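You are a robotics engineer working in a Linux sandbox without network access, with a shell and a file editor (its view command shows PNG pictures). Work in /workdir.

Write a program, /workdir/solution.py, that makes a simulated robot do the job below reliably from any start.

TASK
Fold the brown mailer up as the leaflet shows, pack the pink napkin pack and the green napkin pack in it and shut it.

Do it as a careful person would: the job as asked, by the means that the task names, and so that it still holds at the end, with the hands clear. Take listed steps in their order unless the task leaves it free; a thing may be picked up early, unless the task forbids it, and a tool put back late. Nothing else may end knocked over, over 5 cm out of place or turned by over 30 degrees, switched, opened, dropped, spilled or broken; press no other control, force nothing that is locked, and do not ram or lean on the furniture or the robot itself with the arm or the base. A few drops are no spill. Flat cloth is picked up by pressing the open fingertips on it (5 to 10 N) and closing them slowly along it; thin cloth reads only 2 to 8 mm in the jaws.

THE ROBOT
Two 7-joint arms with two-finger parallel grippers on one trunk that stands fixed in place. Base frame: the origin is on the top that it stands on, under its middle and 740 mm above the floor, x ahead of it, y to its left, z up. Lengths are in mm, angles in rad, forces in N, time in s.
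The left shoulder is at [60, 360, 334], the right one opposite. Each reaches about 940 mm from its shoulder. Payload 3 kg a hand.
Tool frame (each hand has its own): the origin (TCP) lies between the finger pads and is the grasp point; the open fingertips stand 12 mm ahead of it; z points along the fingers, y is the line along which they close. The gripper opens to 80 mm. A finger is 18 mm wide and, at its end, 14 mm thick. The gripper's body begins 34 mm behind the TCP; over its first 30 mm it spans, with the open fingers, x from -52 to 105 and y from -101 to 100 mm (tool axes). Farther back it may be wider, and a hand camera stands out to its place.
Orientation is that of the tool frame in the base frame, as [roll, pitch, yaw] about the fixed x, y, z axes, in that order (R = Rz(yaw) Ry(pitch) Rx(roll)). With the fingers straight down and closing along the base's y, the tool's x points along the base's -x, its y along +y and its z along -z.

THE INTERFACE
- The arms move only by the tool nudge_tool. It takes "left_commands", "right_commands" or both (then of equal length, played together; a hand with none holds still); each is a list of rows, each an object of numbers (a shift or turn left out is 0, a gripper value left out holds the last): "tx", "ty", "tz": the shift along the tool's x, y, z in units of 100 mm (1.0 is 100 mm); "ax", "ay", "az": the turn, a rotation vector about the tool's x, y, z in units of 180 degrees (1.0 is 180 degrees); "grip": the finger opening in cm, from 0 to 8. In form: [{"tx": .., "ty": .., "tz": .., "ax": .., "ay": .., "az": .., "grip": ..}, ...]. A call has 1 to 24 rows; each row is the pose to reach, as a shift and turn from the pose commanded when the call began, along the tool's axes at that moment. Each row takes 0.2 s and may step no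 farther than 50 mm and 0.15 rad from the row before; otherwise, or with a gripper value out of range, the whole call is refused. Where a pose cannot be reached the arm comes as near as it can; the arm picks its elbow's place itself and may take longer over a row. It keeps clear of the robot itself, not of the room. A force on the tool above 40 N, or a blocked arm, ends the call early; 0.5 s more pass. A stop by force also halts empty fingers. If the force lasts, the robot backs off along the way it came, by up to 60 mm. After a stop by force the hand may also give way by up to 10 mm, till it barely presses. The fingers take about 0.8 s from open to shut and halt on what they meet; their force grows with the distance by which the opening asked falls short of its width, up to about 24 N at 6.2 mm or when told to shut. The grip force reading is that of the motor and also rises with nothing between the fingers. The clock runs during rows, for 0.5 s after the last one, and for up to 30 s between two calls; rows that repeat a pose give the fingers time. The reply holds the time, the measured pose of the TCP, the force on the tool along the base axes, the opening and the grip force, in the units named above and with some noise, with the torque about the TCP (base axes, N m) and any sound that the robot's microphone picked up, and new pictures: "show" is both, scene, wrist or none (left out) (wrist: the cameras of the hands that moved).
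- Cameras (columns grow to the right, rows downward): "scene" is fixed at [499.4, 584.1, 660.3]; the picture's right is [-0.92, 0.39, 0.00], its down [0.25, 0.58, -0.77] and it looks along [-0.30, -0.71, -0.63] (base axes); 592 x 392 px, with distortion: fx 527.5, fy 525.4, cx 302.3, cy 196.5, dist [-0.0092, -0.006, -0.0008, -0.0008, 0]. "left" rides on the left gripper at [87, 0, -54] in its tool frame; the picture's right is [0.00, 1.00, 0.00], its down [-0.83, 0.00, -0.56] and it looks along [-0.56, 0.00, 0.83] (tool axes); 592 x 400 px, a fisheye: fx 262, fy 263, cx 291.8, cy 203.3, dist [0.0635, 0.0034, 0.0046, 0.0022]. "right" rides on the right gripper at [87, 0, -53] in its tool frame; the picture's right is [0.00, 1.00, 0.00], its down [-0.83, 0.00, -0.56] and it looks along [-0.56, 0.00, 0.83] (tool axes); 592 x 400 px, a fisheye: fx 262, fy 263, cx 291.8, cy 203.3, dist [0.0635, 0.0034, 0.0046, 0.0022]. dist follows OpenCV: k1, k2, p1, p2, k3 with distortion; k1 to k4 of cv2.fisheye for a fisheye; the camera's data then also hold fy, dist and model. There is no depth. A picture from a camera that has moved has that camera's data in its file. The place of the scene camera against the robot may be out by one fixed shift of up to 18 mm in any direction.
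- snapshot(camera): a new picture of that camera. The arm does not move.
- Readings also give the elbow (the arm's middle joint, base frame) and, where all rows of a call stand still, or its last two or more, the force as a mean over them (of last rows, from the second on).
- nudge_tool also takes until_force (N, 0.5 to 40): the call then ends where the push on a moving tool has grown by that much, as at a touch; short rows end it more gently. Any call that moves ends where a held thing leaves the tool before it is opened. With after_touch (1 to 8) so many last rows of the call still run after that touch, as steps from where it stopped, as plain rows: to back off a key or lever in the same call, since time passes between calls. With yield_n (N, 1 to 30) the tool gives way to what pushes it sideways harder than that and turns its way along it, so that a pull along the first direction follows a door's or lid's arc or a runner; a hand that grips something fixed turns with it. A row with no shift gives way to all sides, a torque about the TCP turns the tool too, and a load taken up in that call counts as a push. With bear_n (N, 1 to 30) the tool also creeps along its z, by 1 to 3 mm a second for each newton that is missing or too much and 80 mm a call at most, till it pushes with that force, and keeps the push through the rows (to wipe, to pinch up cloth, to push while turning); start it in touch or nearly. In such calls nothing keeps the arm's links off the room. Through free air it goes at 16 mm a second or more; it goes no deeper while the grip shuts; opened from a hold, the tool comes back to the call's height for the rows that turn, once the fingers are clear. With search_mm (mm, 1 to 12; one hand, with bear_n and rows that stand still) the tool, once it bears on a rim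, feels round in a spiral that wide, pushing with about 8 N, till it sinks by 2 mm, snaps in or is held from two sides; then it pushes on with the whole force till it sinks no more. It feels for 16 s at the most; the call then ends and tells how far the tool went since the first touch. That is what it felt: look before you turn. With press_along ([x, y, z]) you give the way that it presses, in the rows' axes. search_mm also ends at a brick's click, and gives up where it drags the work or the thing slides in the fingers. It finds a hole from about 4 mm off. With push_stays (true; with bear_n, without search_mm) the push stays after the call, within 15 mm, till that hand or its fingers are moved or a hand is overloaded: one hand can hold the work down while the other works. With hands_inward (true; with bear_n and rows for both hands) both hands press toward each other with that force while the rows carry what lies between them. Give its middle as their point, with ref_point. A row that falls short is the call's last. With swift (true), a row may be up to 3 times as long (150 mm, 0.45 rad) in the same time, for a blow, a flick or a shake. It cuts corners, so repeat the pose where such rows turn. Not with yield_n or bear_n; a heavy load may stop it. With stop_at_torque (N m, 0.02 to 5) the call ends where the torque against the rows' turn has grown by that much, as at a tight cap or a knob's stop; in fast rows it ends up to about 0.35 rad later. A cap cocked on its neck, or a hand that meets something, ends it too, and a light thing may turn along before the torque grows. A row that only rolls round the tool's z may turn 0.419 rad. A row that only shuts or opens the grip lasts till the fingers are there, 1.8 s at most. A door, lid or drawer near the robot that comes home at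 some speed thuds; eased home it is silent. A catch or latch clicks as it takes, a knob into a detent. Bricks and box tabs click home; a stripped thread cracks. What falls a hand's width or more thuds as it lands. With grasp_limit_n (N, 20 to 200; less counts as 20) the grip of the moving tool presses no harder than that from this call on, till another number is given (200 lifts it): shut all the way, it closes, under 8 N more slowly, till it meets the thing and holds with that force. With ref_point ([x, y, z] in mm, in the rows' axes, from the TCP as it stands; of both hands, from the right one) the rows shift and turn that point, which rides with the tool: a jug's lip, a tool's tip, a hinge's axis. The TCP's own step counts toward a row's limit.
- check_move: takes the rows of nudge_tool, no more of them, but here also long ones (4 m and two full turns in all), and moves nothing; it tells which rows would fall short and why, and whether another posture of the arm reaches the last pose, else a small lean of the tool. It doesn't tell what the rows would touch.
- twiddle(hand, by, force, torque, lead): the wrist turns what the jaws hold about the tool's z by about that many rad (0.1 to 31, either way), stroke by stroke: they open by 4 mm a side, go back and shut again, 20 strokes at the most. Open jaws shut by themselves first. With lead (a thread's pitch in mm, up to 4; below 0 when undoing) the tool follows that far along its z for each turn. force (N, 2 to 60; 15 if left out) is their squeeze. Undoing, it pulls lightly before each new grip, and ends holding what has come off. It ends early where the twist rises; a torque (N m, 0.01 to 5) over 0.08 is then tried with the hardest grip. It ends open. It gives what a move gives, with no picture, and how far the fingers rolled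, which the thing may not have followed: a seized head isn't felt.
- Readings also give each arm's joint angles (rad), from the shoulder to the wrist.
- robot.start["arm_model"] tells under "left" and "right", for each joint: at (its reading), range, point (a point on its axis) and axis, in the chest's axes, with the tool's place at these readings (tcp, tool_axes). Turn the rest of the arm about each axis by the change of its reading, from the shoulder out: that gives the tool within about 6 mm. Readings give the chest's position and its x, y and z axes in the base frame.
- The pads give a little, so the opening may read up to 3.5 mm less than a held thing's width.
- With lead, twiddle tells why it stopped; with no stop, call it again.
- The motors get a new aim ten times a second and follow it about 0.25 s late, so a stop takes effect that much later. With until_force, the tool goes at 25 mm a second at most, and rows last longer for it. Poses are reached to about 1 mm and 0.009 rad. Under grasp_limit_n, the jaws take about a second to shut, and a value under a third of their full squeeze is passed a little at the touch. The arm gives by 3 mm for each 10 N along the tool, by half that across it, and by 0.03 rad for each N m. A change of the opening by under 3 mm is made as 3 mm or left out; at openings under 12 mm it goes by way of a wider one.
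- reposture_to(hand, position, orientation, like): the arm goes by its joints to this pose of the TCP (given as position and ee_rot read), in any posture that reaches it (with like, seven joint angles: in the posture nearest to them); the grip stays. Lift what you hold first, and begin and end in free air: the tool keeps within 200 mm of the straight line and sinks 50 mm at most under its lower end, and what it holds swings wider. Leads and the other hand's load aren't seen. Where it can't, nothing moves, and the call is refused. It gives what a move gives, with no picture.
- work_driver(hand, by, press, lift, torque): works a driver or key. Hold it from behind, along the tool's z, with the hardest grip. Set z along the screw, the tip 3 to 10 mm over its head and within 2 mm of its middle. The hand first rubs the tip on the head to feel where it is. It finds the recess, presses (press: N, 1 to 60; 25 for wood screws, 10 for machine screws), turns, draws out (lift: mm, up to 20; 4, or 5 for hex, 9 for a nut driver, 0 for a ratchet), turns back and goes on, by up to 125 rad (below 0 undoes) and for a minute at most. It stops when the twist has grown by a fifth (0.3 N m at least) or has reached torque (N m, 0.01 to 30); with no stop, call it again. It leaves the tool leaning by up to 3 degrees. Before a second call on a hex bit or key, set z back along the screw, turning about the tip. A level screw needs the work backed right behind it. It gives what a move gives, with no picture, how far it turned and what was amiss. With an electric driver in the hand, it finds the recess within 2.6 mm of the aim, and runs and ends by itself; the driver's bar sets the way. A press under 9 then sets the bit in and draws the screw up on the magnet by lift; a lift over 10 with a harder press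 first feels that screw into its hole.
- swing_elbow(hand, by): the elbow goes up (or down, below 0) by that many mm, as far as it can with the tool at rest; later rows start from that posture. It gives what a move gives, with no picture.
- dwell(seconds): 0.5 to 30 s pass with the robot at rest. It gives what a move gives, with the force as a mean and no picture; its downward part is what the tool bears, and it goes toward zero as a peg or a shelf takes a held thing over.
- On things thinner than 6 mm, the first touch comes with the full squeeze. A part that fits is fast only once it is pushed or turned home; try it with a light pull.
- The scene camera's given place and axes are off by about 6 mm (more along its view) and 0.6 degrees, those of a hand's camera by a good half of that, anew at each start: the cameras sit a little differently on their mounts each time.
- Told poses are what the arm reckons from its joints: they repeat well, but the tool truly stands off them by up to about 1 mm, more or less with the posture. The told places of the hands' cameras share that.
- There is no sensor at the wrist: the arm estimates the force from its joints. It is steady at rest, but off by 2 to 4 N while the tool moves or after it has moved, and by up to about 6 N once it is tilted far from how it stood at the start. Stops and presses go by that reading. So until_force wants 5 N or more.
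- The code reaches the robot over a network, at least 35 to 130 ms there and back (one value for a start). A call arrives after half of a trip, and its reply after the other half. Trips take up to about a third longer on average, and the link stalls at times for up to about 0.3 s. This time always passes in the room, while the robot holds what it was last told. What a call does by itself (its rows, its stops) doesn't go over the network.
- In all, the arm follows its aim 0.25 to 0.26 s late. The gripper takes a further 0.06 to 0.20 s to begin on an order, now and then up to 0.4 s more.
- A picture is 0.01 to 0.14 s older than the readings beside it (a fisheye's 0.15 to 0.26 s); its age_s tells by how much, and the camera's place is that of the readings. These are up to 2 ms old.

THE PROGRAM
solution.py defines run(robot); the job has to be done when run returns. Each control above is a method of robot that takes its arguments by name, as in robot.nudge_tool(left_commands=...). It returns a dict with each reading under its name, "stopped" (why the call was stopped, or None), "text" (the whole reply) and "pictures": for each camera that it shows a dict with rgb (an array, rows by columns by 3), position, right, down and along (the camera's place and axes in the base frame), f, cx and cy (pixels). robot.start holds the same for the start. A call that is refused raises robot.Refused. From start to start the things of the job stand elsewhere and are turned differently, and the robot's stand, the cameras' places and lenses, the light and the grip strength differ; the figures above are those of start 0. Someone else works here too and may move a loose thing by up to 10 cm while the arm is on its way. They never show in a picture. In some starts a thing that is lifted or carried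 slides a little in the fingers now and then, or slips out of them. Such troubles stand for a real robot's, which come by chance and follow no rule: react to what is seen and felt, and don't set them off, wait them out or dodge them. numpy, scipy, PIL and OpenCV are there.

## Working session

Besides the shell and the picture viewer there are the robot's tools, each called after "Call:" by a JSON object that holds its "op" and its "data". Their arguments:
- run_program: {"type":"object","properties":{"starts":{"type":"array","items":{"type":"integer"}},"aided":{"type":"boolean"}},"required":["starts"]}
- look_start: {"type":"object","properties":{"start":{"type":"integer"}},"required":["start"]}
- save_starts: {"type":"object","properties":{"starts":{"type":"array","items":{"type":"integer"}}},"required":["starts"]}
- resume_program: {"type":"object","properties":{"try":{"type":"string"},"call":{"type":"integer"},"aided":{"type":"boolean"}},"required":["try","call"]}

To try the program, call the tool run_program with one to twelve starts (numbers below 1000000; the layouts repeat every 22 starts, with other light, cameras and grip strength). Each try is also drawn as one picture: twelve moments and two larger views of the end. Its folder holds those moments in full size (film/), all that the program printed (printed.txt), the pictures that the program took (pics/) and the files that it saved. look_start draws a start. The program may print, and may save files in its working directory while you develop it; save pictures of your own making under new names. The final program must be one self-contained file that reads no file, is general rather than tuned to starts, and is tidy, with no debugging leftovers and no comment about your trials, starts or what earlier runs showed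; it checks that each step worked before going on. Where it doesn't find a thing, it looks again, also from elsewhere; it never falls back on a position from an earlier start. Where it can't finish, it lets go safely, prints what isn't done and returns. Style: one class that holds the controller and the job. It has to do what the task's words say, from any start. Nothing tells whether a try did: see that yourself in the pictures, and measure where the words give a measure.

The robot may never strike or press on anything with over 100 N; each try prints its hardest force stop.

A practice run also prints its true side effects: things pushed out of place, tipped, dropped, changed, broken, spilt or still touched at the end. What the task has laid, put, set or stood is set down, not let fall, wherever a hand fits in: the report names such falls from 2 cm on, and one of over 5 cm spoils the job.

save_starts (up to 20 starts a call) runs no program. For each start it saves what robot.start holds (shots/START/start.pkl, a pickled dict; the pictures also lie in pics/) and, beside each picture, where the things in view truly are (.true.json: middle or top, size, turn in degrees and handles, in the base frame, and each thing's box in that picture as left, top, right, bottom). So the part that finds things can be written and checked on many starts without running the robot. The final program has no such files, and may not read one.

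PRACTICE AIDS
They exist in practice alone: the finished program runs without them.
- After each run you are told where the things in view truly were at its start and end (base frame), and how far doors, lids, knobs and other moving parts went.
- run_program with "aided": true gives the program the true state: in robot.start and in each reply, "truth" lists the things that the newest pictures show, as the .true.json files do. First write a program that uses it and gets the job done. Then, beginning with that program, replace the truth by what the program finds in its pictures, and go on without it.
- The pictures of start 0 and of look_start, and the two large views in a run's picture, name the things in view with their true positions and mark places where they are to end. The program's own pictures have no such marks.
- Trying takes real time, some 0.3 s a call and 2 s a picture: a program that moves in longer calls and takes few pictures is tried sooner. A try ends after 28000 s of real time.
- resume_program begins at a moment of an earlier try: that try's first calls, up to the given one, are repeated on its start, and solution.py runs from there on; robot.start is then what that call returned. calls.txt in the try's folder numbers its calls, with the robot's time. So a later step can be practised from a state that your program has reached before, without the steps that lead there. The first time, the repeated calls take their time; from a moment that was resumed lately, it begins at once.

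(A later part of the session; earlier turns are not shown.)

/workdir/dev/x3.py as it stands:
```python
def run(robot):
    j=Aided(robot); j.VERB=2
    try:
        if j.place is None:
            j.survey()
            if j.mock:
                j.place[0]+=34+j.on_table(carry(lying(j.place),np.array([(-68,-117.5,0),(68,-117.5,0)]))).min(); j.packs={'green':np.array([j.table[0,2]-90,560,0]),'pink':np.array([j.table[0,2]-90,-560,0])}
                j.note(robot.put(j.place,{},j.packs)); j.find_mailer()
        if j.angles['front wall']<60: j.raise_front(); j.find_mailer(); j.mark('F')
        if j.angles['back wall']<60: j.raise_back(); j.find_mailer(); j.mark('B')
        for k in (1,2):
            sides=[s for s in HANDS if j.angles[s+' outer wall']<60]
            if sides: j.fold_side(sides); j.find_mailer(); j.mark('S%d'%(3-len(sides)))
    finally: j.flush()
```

```bash
cd /workdir/dev; ls -la . parts; wc -l parts/*.py dbg.py x3.py mock.py; cat mk.sh
```

```text
.:
total 272
drwxr-xr-x 5 agent agent  4096 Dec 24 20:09 .
drwxr-xr-x 8 agent agent  4096 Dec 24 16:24 ..
-rw-r--r-- 1 agent agent  1570 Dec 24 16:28 cam.py
drwxr-xr-x 2 agent agent  4096 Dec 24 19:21 ck
-rw-r--r-- 1 agent agent  5110 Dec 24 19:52 dbg.py
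-rw-r--r-- 1 agent agent   696 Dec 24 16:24 e1.py
-rw-r--r-- 1 agent agent  2086 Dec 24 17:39 e10.py
-rw-r--r-- 1 agent agent  1058 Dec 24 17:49 e11.py
-rw-r--r-- 1 agent agent  2249 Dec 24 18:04 e12.py
-rw-r--r-- 1 agent agent   721 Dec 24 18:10 e13.py
-rw-r--r-- 1 agent agent   921 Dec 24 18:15 e14.py
-rw-r--r-- 1 agent agent   918 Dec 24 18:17 e15.py
-rw-r--r-- 1 agent agent   880 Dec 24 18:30 e16.py
-rw-r--r-- 1 agent agent  1215 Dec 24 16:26 e2.py
-rw-r--r-- 1 agent agent  1153 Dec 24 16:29 e3.py
-rw-r--r-- 1 agent agent  1816 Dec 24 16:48 e4.py
-rw-r--r-- 1 agent agent  2292 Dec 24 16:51 e5.py
-rw-r--r-- 1 agent agent  1605 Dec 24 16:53 e6.py
-rw-r--r-- 1 agent agent  1938 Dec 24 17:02 e7.py
-rw-r--r-- 1 agent agent  1894 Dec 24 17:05 e8.py
-rw-r--r-- 1 agent agent   807 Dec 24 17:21 e9.py
-rw-r--r-- 1 agent agent  6308 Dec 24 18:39 geo.py
-rw-r--r-- 1 agent agent  4681 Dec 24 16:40 kin.py
-rw-r--r-- 1 agent agent  5862 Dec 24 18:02 lib0.py
-rw-r--r-- 1 agent agent 75775 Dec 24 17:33 log.pkl
-rwxr-xr-x 1 agent agent   409 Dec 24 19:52 mk.sh
-rw-r--r-- 1 agent agent 20730 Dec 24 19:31 mock.py
-rw-r--r-- 1 agent agent   677 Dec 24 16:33 mont.py
drwxr-xr-x 2 agent agent  4096 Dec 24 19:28 old
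drwxr-xr-x 2 agent agent  4096 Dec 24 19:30 parts
-rw-r--r-- 1 agent agent  7221 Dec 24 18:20 pl.py
-rw-r--r-- 1 agent agent   748 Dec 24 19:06 rd.py
-rw-r--r-- 1 agent agent  1200 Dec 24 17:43 t1.py
-rw-r--r-- 1 agent agent   282 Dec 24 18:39 t2.py
-rw-r--r-- 1 agent agent  1671 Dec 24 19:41 t3.py
-rw-r--r-- 1 agent agent   143 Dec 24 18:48 x1.py
-rw-r--r-- 1 agent agent  1797 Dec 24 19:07 x2.py
-rw-r--r-- 1 agent agent   776 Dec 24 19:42 x3.py
-rw-r--r-- 1 agent agent   677 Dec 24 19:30 x4.py
-rw-r--r-- 1 agent agent   590 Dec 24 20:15 x5.py

parts:
total 60
drwxr-xr-x 2 agent agent  4096 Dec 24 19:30 .
drwxr-xr-x 5 agent agent  4096 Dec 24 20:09 ..
-rw-r--r-- 1 agent agent  8371 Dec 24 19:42 1_head.py
-rw-r--r-- 1 agent agent 12030 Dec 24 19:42 2_arm.py
-rw-r--r-- 1 agent agent  5802 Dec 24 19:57 3_move.py
-rw-r--r-- 1 agent agent  5313 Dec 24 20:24 5_strokes.py
-rw-r--r-- 1 agent agent 10677 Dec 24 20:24 6_job.py
  195 parts/1_head.py
  227 parts/2_arm.py
  117 parts/3_move.py
   95 parts/5_strokes.py
  211 parts/6_job.py
   74 dbg.py
   14 x3.py
  272 mock.py
 1205 total
#!/bin/bash
cd /workdir/dev; cat parts/*.py dbg.py $1 > ../solution.py
python3 - $2 $3 >> ../solution.py <<'P'
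import sys,pickle,glob,base64,zlib
st=None
if len(sys.argv)>2:
    L=pickle.load(open(glob.glob('/workdir/runs/%s_*/state.pkl'%sys.argv[1])[0],'rb')); st=[r['state'] for r in L if r['state']['n']==int(sys.argv[2])][-1]
print('STATE=%r'%(st and base64.b64encode(zlib.compress(pickle.dumps(st)))))
P
```

```bash
cd /workdir/dev; cat parts/1_head.py parts/2_arm.py
```

```text
"""Fold a roll-end mailer, pack two napkin packs in it and shut it, with two arms.

Lengths are in mm, joint angles in rad and all other angles in degrees. Poses are 4 x 4
matrices. The mailer's frame lies under the middle of its base, y towards the lid, z up.
A stroke is a list of legs, and a leg is a list of (tool pose, finger opening).
"""
import itertools

import cv2
import numpy as np
from scipy.optimize import least_squares
from scipy.spatial.transform import Rotation

HANDS = ("left", "right")
OTHER = {"left": "right", "right": "left"}
SIDES = {"left": -1, "right": 1}
UP = np.array([0.0, 0.0, 1.0])
EYE = np.eye(4)
FLIP_X = np.diag([-1.0, 1, 1, 1])
FLIP_Y = np.diag([1.0, -1, 1, 1])


def unit(vector):
    vector = np.asarray(vector, float)
    return vector / np.linalg.norm(vector, axis=-1, keepdims=True)


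def cos_sin(angle):
    return np.cos(np.radians(angle)), np.sin(np.radians(angle))


def pose(point=(0, 0, 0), turn=(0, 0, 0)):
    """The pose with this origin and rotation vector."""
    result = np.eye(4)
    result[:3, :3] = cv2.Rodrigues(np.radians(np.array(turn, float)))[0]
    result[:3, 3] = point
    return result


def about(point, turn):
    """A turn about an axis through a point."""
    return pose(point, turn) @ pose(np.negative(point))


def lying(place):
    """Poses on the table for places (..., 3) given as x, y and yaw."""
    place = np.asarray(place, float)
    cos, sin = cos_sin(place[..., 2])
    result = np.tile(EYE, place.shape[:-1] + (1, 1))
    result[..., 0, 0] = result[..., 1, 1] = cos
    result[..., 1, 0], result[..., 0, 1] = sin, -sin
    result[..., :2, 3] = place[..., :2]
    return result


def carry(frame, points):
    """Points (n, 3) of one or more frames, in the frames' parent."""
    return points @ frame[..., :3, :3].swapaxes(-1, -2) + frame[..., None, :3, 3]


def grid(*axes):
    return np.array(list(itertools.product(*axes)), float)


def wrap(angle):
    return (angle + 180) % 360 - 180


def tool(tip, along, camera):
    """The tool pose with the middle of the fingertips at tip."""
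    along = unit(along)
    camera = unit(camera - along * (along @ camera))
    result = np.eye(4)
    result[:3] = np.column_stack([camera, np.cross(along, camera), along, tip - 12 * along])
    return result


def jaws(point, lean, toward, camera, across=0):
    """A hand that closes along toward and leans that way; point lies across from its tips' middle."""
    toward = np.array([*toward, 0.0])
    cos, sin = cos_sin(lean)
    tip = np.asarray(point) - across * (cos * toward - sin * UP)
    return tool(tip, -sin * toward - cos * UP, camera * np.cross(toward, UP))


def tipped(point, lean, toward):
    """A hand that has its camera on the side toward and leans that way."""
    toward = np.array([*toward, 0.0])
    cos, sin = cos_sin(lean)
    return tool(np.asarray(point, float), -sin * toward - cos * UP, toward)


def shifted(leg, x=0, y=0, z=0, gap=None):
    """A leg of one pose: the last pose of leg, shifted."""
    return [(pose((x, y, z)) @ leg[-1][0], leg[-1][1] if gap is None else gap)]


def mirrored(stroke, side):
    """A stroke written for the mailer's right side, on the given side."""
    return [[(FLIP_X @ aim @ FLIP_Y if side < 0 else aim, gap) for aim, gap in leg] for leg in stroke]


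def distance(first, second):
    """The shift and the turn between two poses."""
    cos = (np.trace(first[:3, :3].T @ second[:3, :3]) - 1) / 2
    return np.linalg.norm(second[:3, 3] - first[:3, 3]), np.degrees(np.arccos(np.clip(cos, -1, 1)))


def between(first, second, step, turn):
    """Evenly spaced poses after first, up to second."""
    count = int(max(1, np.ceil(np.max(np.divide(distance(first, second), (step, turn))))))
    swing = Rotation.from_matrix(first[:3, :3].T @ second[:3, :3]).as_rotvec(degrees=True)
    shift = second[:3, 3] - first[:3, 3]
    return [pose(shift * share) @ first @ pose(turn=swing * share)
            for share in np.arange(1, count + 1) / count]


# The right arm (the left one is its mirror image): joints, and balls that stand for its links.
SHOULDER = np.array([60.0, -360.0, 0.0])
LOWEST = np.array([-2.862, -1.728, -2.862, 0.105, -2.862, -0.576, -3.648])
HIGHEST = np.array([2.862, 1.728, 2.862, 3.037, 2.862, 3.124, 2.077])
JOINT_SIGN = np.array([1.0, 1, 1, -1, 1, -1, 1])
JOINT_ZERO = np.array([0, 0, 0, 0, 0, np.pi, np.pi / 4])
LINKS = [pose(turn=(twist, 0, 0)) @ pose((length, 0, offset)) for length, twist, offset in (
    (0, 0, 334), (0, -90, 0), (0, 90, 316), (82.5, 90, 0), (-82.5, -90, 384), (0, 90, 0), (88, 90, 0))]
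FLANGE = pose((0, 0, 207.2), (0, 0, 135))
BALLS = np.array([  # link, x, y, z, radius
    (0, 0, 0, 30, 80), (0, 0, 0, 110, 62), (0, -90, 0, 20, 85),
    (1, 0, 0, -150, 57), (1, 0, -40, -75, 62), (1, 0, -75, 0, 66),
    (2, 0, 0, 0, 60), (2, 0, 0, 75, 66), (2, 0, -75, 40, 62), (2, 0, -170, 0, 57),
    (3, 0, 0, -90, 57), (3, 41, 30, -45, 62), (3, 82, 60, 0, 64),
    (4, 0, 0, 60, 64), (4, -41, 55, 30, 62), (4, -82, 115, 0, 57),
    (5, 0, 10, -215, 57), (5, 0, 45, -165, 44), (5, 0, 76, -120, 35), (5, 0, 95, -70, 38),
    (5, 0, 70, 0, 54), (5, 0, 97, -5, 50),
    (6, 0, 0, 5, 57), (6, 44, 15, 0, 54), (6, 88, -15, 0, 50), (6, 88, 45, 0, 51),
    (7, 0, 0, 78, 49), (7, 55, 55, 84, 24),
    (8, 0, 0, -70, 38), (8, 0, 36, -70, 38), (8, 0, -36, -70, 38), (8, 0, 70, -58, 34),
    (8, 0, -70, -58, 34), (8, 0, 72, -80, 34), (8, 0, -72, -80, 34), (8, -40, 0, -70, 26),
    (8, 94, 0, -70, 21), (8, 62, 0, -84, 15), (8, 0, 30, -12, 26), (8, 0, -30, -12, 26)], float)
BALL_LINK, BALL_RADIUS = BALLS[:, 0].astype(int), BALLS[:, 4]
BALL_CENTRE = np.column_stack([BALLS[:, 1:4], np.ones(len(BALLS))])
ROOT, OUTER, WRIST, HAND = BALL_LINK <= 2, BALL_LINK >= 3, BALL_LINK >= 5, BALL_LINK == 8
SWIVELS = (0, -0.35, 0.35, -0.7, 0.7, -1.1, 1.1)
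HOME = tipped((170, -750, 320), 0, (-1, 0))
AMPLE = 22  # a clearance that needs no bettering
JUT = 20  # a fingertip gets under card that juts this far over the table's edge

# Obstacles are boxes: frame, lowest corner, highest corner.
POST = [(EYE, (-44, -44, 0), (44, 44, 80)), (EYE, (-100, -32, 75), (55, 32, 110)),
        (EYE, (-20, -20, 0), (20, 20, 1000))]
ARM_FEET = [(EYE, (-95, y - 90, 0), (135, y + 90, 300)) for y in (-360, 360)]

# The mailer's blank: for each panel its parent, a point and the axis of its crease, and its outline.
CARD = 3.0
PANELS = {
    "base": (None, None, None, [(-98.2, -59), (98.2, -59), (98.2, 59), (-98.2, 59)]),
    "front wall": ("base", (0, -59), (-1, 0), [(-94.8, -117.5), (94.8, -117.5), (94.8, -59), (-94.8, -59)]),
    "back wall": ("base", (0, 59), (1, 0), [(-94.8, 59), (94.8, 59), (94.8, 117.7), (-94.8, 117.7)]),
    "lid": ("back wall", (0, 117.7), (1, 0), [(-86, 117.7), (86, 117.7), (86, 232.3), (-86, 232.3)]),
    "tuck": ("lid", (0, 232.3), (1, 0), [(80.5, 232.3), (80.5, 264), (75, 278), (61, 284),
                                         (-61, 284), (-75, 278), (-80.5, 264), (-80.5, 232.3)])}
EAR = [(94.8, 61.5), (145, 61.5), (148, 64.5), (148, 98), (124, 112), (94.8, 114)]
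SIDE_PANELS = {
    "front ear": ("front wall", [(x, -y) for x, y in EAR]),
    "back ear": ("back wall", EAR),
    "outer wall": ("base", [(98.2, -59.3), (157.3, -59.3), (157.3, 59.3), (98.2, 59.3)]),
    "wall top": ("{} outer wall", [(157.3, -55), (164.2, -55), (164.2, 55), (157.3, 55)]),
    "inner wall": ("{} wall top", [(164.2, -55), (219.5, -52.5), (219.5, 52.5), (164.2, 55)]),
    "wing": ("lid", [(86, 121), (98, 125), (113, 136), (126, 152), (134.5, 168), (134.5, 206), (86, 224)])}
PANELS.update({
    f"{side} {name}": (parent.format(side), (sign * outline[0][0], 0), (0, -sign),
                       [(sign * x, y) for x, y in outline])
    for side, sign in SIDES.items() for name, (parent, outline) in SIDE_PANELS.items()})
SET = 0.595  # the share of its widest fold that a crease keeps
PACK = np.array([105.0, 52.0, 16.0])
COLOURS = ("pink", "green")


class Setback(Exception):
    """A step did not go as it should."""


class MailerJob:
    """The controller and the job."""

    def __init__(self, robot):
        self.robot = robot
        self.reading = dict(robot.start)
        self.aim = {hand: self.measured(hand) for hand in HANDS}
        self.place = None
        self.angles = dict.fromkeys(PANELS, 0.0)
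        self.packs = {}
        self.table = None
        self.furniture = []

    # ---------------------------------------------------------------- the arms' model

    @staticmethod
    def link_frames(joints):
        """The frames of the right arm's links and tool for postures (..., 7)."""
        angle = joints * JOINT_SIGN + JOINT_ZERO
        frames = np.empty(joints.shape[:-1] + (9, 4, 4))
        frames[..., 0, :, :] = pose(SHOULDER)
        for index, link in enumerate(LINKS):
            parent = frames[..., index, :, :]
            frame = (parent.reshape(-1, 4) @ link).reshape(parent.shape)
            cos, sin = np.cos(angle[..., index, None]), np.sin(angle[..., index, None])
            frames[..., index + 1, :, 0] = frame[..., 0] * cos + frame[..., 1] * sin
            frames[..., index + 1, :, 1] = frame[..., 1] * cos - frame[..., 0] * sin
            frames[..., index + 1, :, 2:] = frame[..., 2:]
        frames[..., 8, :, :] = frames[..., 7, :, :] @ FLANGE
        return frames

    @staticmethod
    def as_right(hand, frame):
        return FLIP_Y @ frame @ FLIP_Y if hand == "left" else frame

    def follow(self, hand, joints, goal, rounds=3, free=np.ones(7)):
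        """The postures that the arm takes on its way to goal, and by how much they miss it."""
        goal = self.as_right(hand, goal)
        for done in range(rounds + 1):
            frames = self.link_frames(joints)
            tcp = frames[..., 8, :, :]
            shift = goal[..., :3, 3] - tcp[..., :3, 3]
            if done == rounds:
                askew = np.abs(tcp[..., :3, :3] - goal[..., :3, :3]).max((-1, -2))
                return joints, np.linalg.norm(shift, axis=-1) + 100 * askew
            turn = np.cross(tcp[..., :3, :3], goal[..., :3, :3], axis=-2).sum(-1) / 2
            axes = frames[..., 1:8, :3, 2] * (JOINT_SIGN * free)[:, None]
            arms = tcp[..., None, :3, 3] - frames[..., 1:8, :3, 3]
            effect = np.concatenate([np.cross(axes, arms) / 1000, axes], -1)
            wanted = np.concatenate([shift / 1000, turn], -1)[..., None]
            step = (effect @ np.linalg.solve(effect.swapaxes(-1, -2) @ effect + 3e-5 * np.eye(6), wanted))[..., 0]
            joints = joints + step / np.maximum(1, 2 * np.abs(step).max(-1, keepdims=True))

    def posture(self, hand, goal, swivel):
        """Elbow-up postures for goal, with the upper arm rolled by swivel."""
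        own = self.as_right(hand, goal)
        wrist = own[..., :3, 3] - 207 * own[..., :3, 2] - SHOULDER
        reach = np.hypot(wrist[..., 0], wrist[..., 1])
        joints = np.zeros(np.broadcast(reach, swivel).shape + (7,))
        joints[..., 1] = np.clip((reach - 480) / 350, -0.7, 1.2)
        joints[..., 0] = np.arctan2(wrist[..., 1], wrist[..., 0]) - 0.9 * np.asarray(swivel)
        joints[..., 2] = swivel
        joints[..., 3] = np.clip(3.7 - reach / 340, 0.8, 2.8)
        joints[..., 5] = np.pi - joints[..., 1] - joints[..., 3]
        axes = self.link_frames(joints)[..., 8, :3, :3].swapaxes(-1, -2) @ own[..., :3, :3]
        joints[..., 6] = np.arctan2(axes[..., 1, 0] - axes[..., 0, 1], axes[..., 0, 0] + axes[..., 1, 1])
        joints, _ = self.follow(hand, joints, goal, 9, np.arange(7) != 2)
        middle = (LOWEST[6] + HIGHEST[6]) / 2
        joints[..., 6] = middle + np.radians(wrap(np.degrees(joints[..., 6] - middle)))
        return joints

    def joints(self, hand):
        return np.array(self.reading[f"{hand}_joint angles"], float)

    def balls(self, hand, joints):
        frames = self.link_frames(joints)[..., BALL_LINK, :3, :]
        return np.einsum("...kij,kj->...ki", frames, BALL_CENTRE) * (1, SIDES[hand], 1)

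    @staticmethod
    def ball_gaps(first, second, first_radius=BALL_RADIUS, second_radius=BALL_RADIUS):
        squares = ((first ** 2).sum(-1)[..., None] + (second ** 2).sum(-1)[..., None, :]
                   - 2 * first @ second.swapaxes(-1, -2))
        return np.sqrt(np.maximum(squares, 0)) - first_radius[:, None] - second_radius

    @staticmethod
    def box_gap(points, radius, boxes):
        """The least distance of balls (..., n, 3) from the boxes; below 0 inside."""
        least = np.full(points.shape[:-2], 999.0)
        for frame, low, high in boxes:
            local = (points - frame[..., None, :3, 3]) @ frame[..., :3, :3]
            out = np.maximum(np.subtract(low, local), local - high)
            gap = np.linalg.norm(np.maximum(out, 0), axis=-1) + np.minimum(out.max(-1), 0) - radius
            least = np.minimum(least, gap.min(-1, initial=999))
        return least

    def table_gap(self, balls, which):
        balls = balls[..., which, :]
        return (np.hypot(np.minimum(self.on_table(balls), 0), np.maximum(balls[..., 2], 0)) - BALL_RADIUS[which]).min(-1)

    def clearance(self, joints, balls):
        """How far postures keep from their joints' ends, themselves, the table and the furniture."""
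        arm = OUTER & ~HAND
        own = self.ball_gaps(balls[..., WRIST, :], balls[..., ROOT, :], BALL_RADIUS[WRIST], BALL_RADIUS[ROOT])
        return np.min([400 * np.minimum(joints - LOWEST, HIGHEST - joints).min(-1), own.min((-1, -2)),
                       self.table_gap(balls, arm),
                       self.box_gap(balls[..., OUTER, :], BALL_RADIUS[OUTER], POST + self.furniture)], 0)

    def apart(self, first, second):
        """The distance between the arms; a stroke itself keeps the two hands apart."""
        return (self.ball_gaps(first, second) + 60 * np.outer(HAND, HAND)).min((-1, -2))

    # ---------------------------------------------------------------- the mailer's model

    @staticmethod
    def panel_frames(angles):
        """For each panel, what takes it from the flat blank to its place in the mailer's frame."""
        frames = {None: EYE}
        for name, (parent, point, axis, _) in PANELS.items():
            fold = about((*point, CARD / 2), np.array([*axis, 0]) * angles[name]) if parent else EYE
            frames[name] = frames[parent] @ fold
        return frames

    def outlines(self, angles, step=30):
        """Points round each panel, in the mailer's frame."""
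        frames, points = self.panel_frames(angles), {}
        for name, (*_, outline) in PANELS.items():
            corners = np.array([(x, y, CARD / 2) for x, y in outline])
            points[name] = carry(frames[name], np.vstack([
                np.linspace(start, end, int(np.linalg.norm(end - start) / step) + 1, endpoint=False)
                for start, end in zip(corners, np.roll(corners, -1, 0))]))
        return points

    def card_boxes(self, frame, shrink=0):
        """Boxes round the panels that stand up."""
        return [(frame, points.min(0) + shrink, points.max(0) - shrink)
                for points in self.outlines(self.angles).values() if points[:, 2].max() > 20]

    def pack_boxes(self, but=None):
        return [(lying(place), PACK * (-0.5, -0.5, 0), PACK * (0.5, 0.5, 1))
                for colour, place in self.packs.items() if colour != but]

    def on_table(self, points):
        """How far points (..., 2 or 3) lie inside the table's edges."""
        return (self.table[:, 2] - points[..., :2] @ self.table[:, :2].T).min(-1)

    def room(self, places):
        """How much room the mailer has at these places, and how safely it lies on the table."""
        frames = lying(places)
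        points = np.vstack(list(self.outlines(self.angles).values()))
        weight = carry(frames, points.mean(0)[None])[..., 0, :]
        standing = carry(frames, points[points[:, 2] > 8])
        return np.min([self.on_table(weight) - 10, self.on_table(frames[..., :3, 3]) - 10,
                       self.box_gap(carry(frames, points), 0, self.furniture),
                       self.box_gap(standing, 0, POST + ARM_FEET)], 0)

    # ---------------------------------------------------------------- planning

    @staticmethod
    def landmarks(stroke):
        """Enough poses along a stroke to plan it by."""
        aims = [aim for leg in stroke for aim, _ in leg]
        fine = [aims[0]] + [aim for pair in zip(aims, aims[1:]) for aim in between(*pair, 25, 7)]
        kept = [fine[0]]
        for aim in fine:
            if np.max(np.divide(distance(kept[-1], aim), (45, 13))) > 1 or aim is fine[-1]:
                kept.append(aim)
        return np.array(kept)

    def sweep(self, hand, paths, frames, joints=None):
        """Clearance, first posture and balls for tool paths (n, k, 4, 4), for each swivel."""
        if joints is None:
            joints = self.posture(hand, paths[:, None, 0], SWIVELS)
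        first, swept, least = joints, [], 999
        arm = OUTER & ~HAND
        for index in range(paths.shape[1]):
            joints, miss = self.follow(hand, joints, paths[:, None, index])
            balls = self.balls(hand, joints)
            card = self.card_boxes_near(frames[:, None, min(index, frames.shape[1] - 1)])
            least = np.minimum(least, np.min([
                self.clearance(joints, balls), np.where(miss > 3, -miss, 999),
                self.box_gap(balls[..., arm, :], BALL_RADIUS[arm], card) + 12], 0))
            swept.append(balls)
        return least, first, np.stack(swept, 2)

    def card_boxes_near(self, frame):
        key = tuple(self.angles.values())
        if getattr(self, "boxes_for", None) != key:
            self.boxes_for, self.boxes = key, self.card_boxes(EYE)
        return [(frame, low, high) for _, low, high in self.boxes]

    def options(self, hand, frames, ways):
        """Sweeps of all ways to make a stroke, as (clearance, way, first posture, balls)."""
        found = []
        for way in ways:
            least, first, swept = self.sweep(hand, frames[:, None] @ self.landmarks(way), frames[:, None])
            found += [(least[:, index], way, first[:, index], swept[:, index]) for index in range(len(SWIVELS))]
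        return found

    def plan(self, frames, task):
        """The clearance that a task leaves at each frame, and the best choices at the first one.

        A task is the working hand, the ways to make each of its strokes, the ways in which the
        other hand may hold the mailer meanwhile (none: it rests), and the point of the mailer
        that has to jut over the table's edge, if any.
        """
        hand, strokes, holds, _ = task
        work = [self.options(hand, frames, ways) for ways in strokes]
        resting = self.balls(OTHER[hand], self.home_posture())
        holders = self.options(OTHER[hand], frames, holds) or [
            (np.full(len(frames), 999.0), None, [None], np.tile(resting, (len(frames), 1, 1, 1)))]
        best, chosen = np.full(len(frames), -999.0), None
        for least, hold, hold_posture, hold_balls in holders:
            least, choice = np.minimum(least, self.jut(frames, task)), [(hold, hold_posture[0])]
            for options in work:
                top, pick = np.full(len(frames), -999.0), None
                for own, way, posture, balls in options:
                    value = np.minimum(own, least)
                    live = value > np.maximum(top, best)
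                    if live.any():
                        gap = self.apart(balls[live][:, :, None], hold_balls[live][:, None, -3:]).min((1, 2))
                        value[live] = np.minimum(value[live], gap)
                        if live[0] and value[0] > top[0]:
                            pick = (way, posture[0])
                        top[live] = np.maximum(top[live], value[live])
                least = np.minimum(least, top)
                choice.append(pick)
            if least[0] > best[0]:
                chosen = choice
            best = np.maximum(best, least)
        return best, chosen

    def jut(self, frames, task):
        """By how much more than it must the task's point juts over the table's edge."""
        if task[3] is None:
            return np.full(len(frames), 2.0 * AMPLE)
        return np.minimum(-self.on_table(carry(frames, np.array([(*task[3], 0)])))[:, 0] - JUT, 2 * AMPLE)

    def home_posture(self):
        return self.posture("right", HOME, 0)
```

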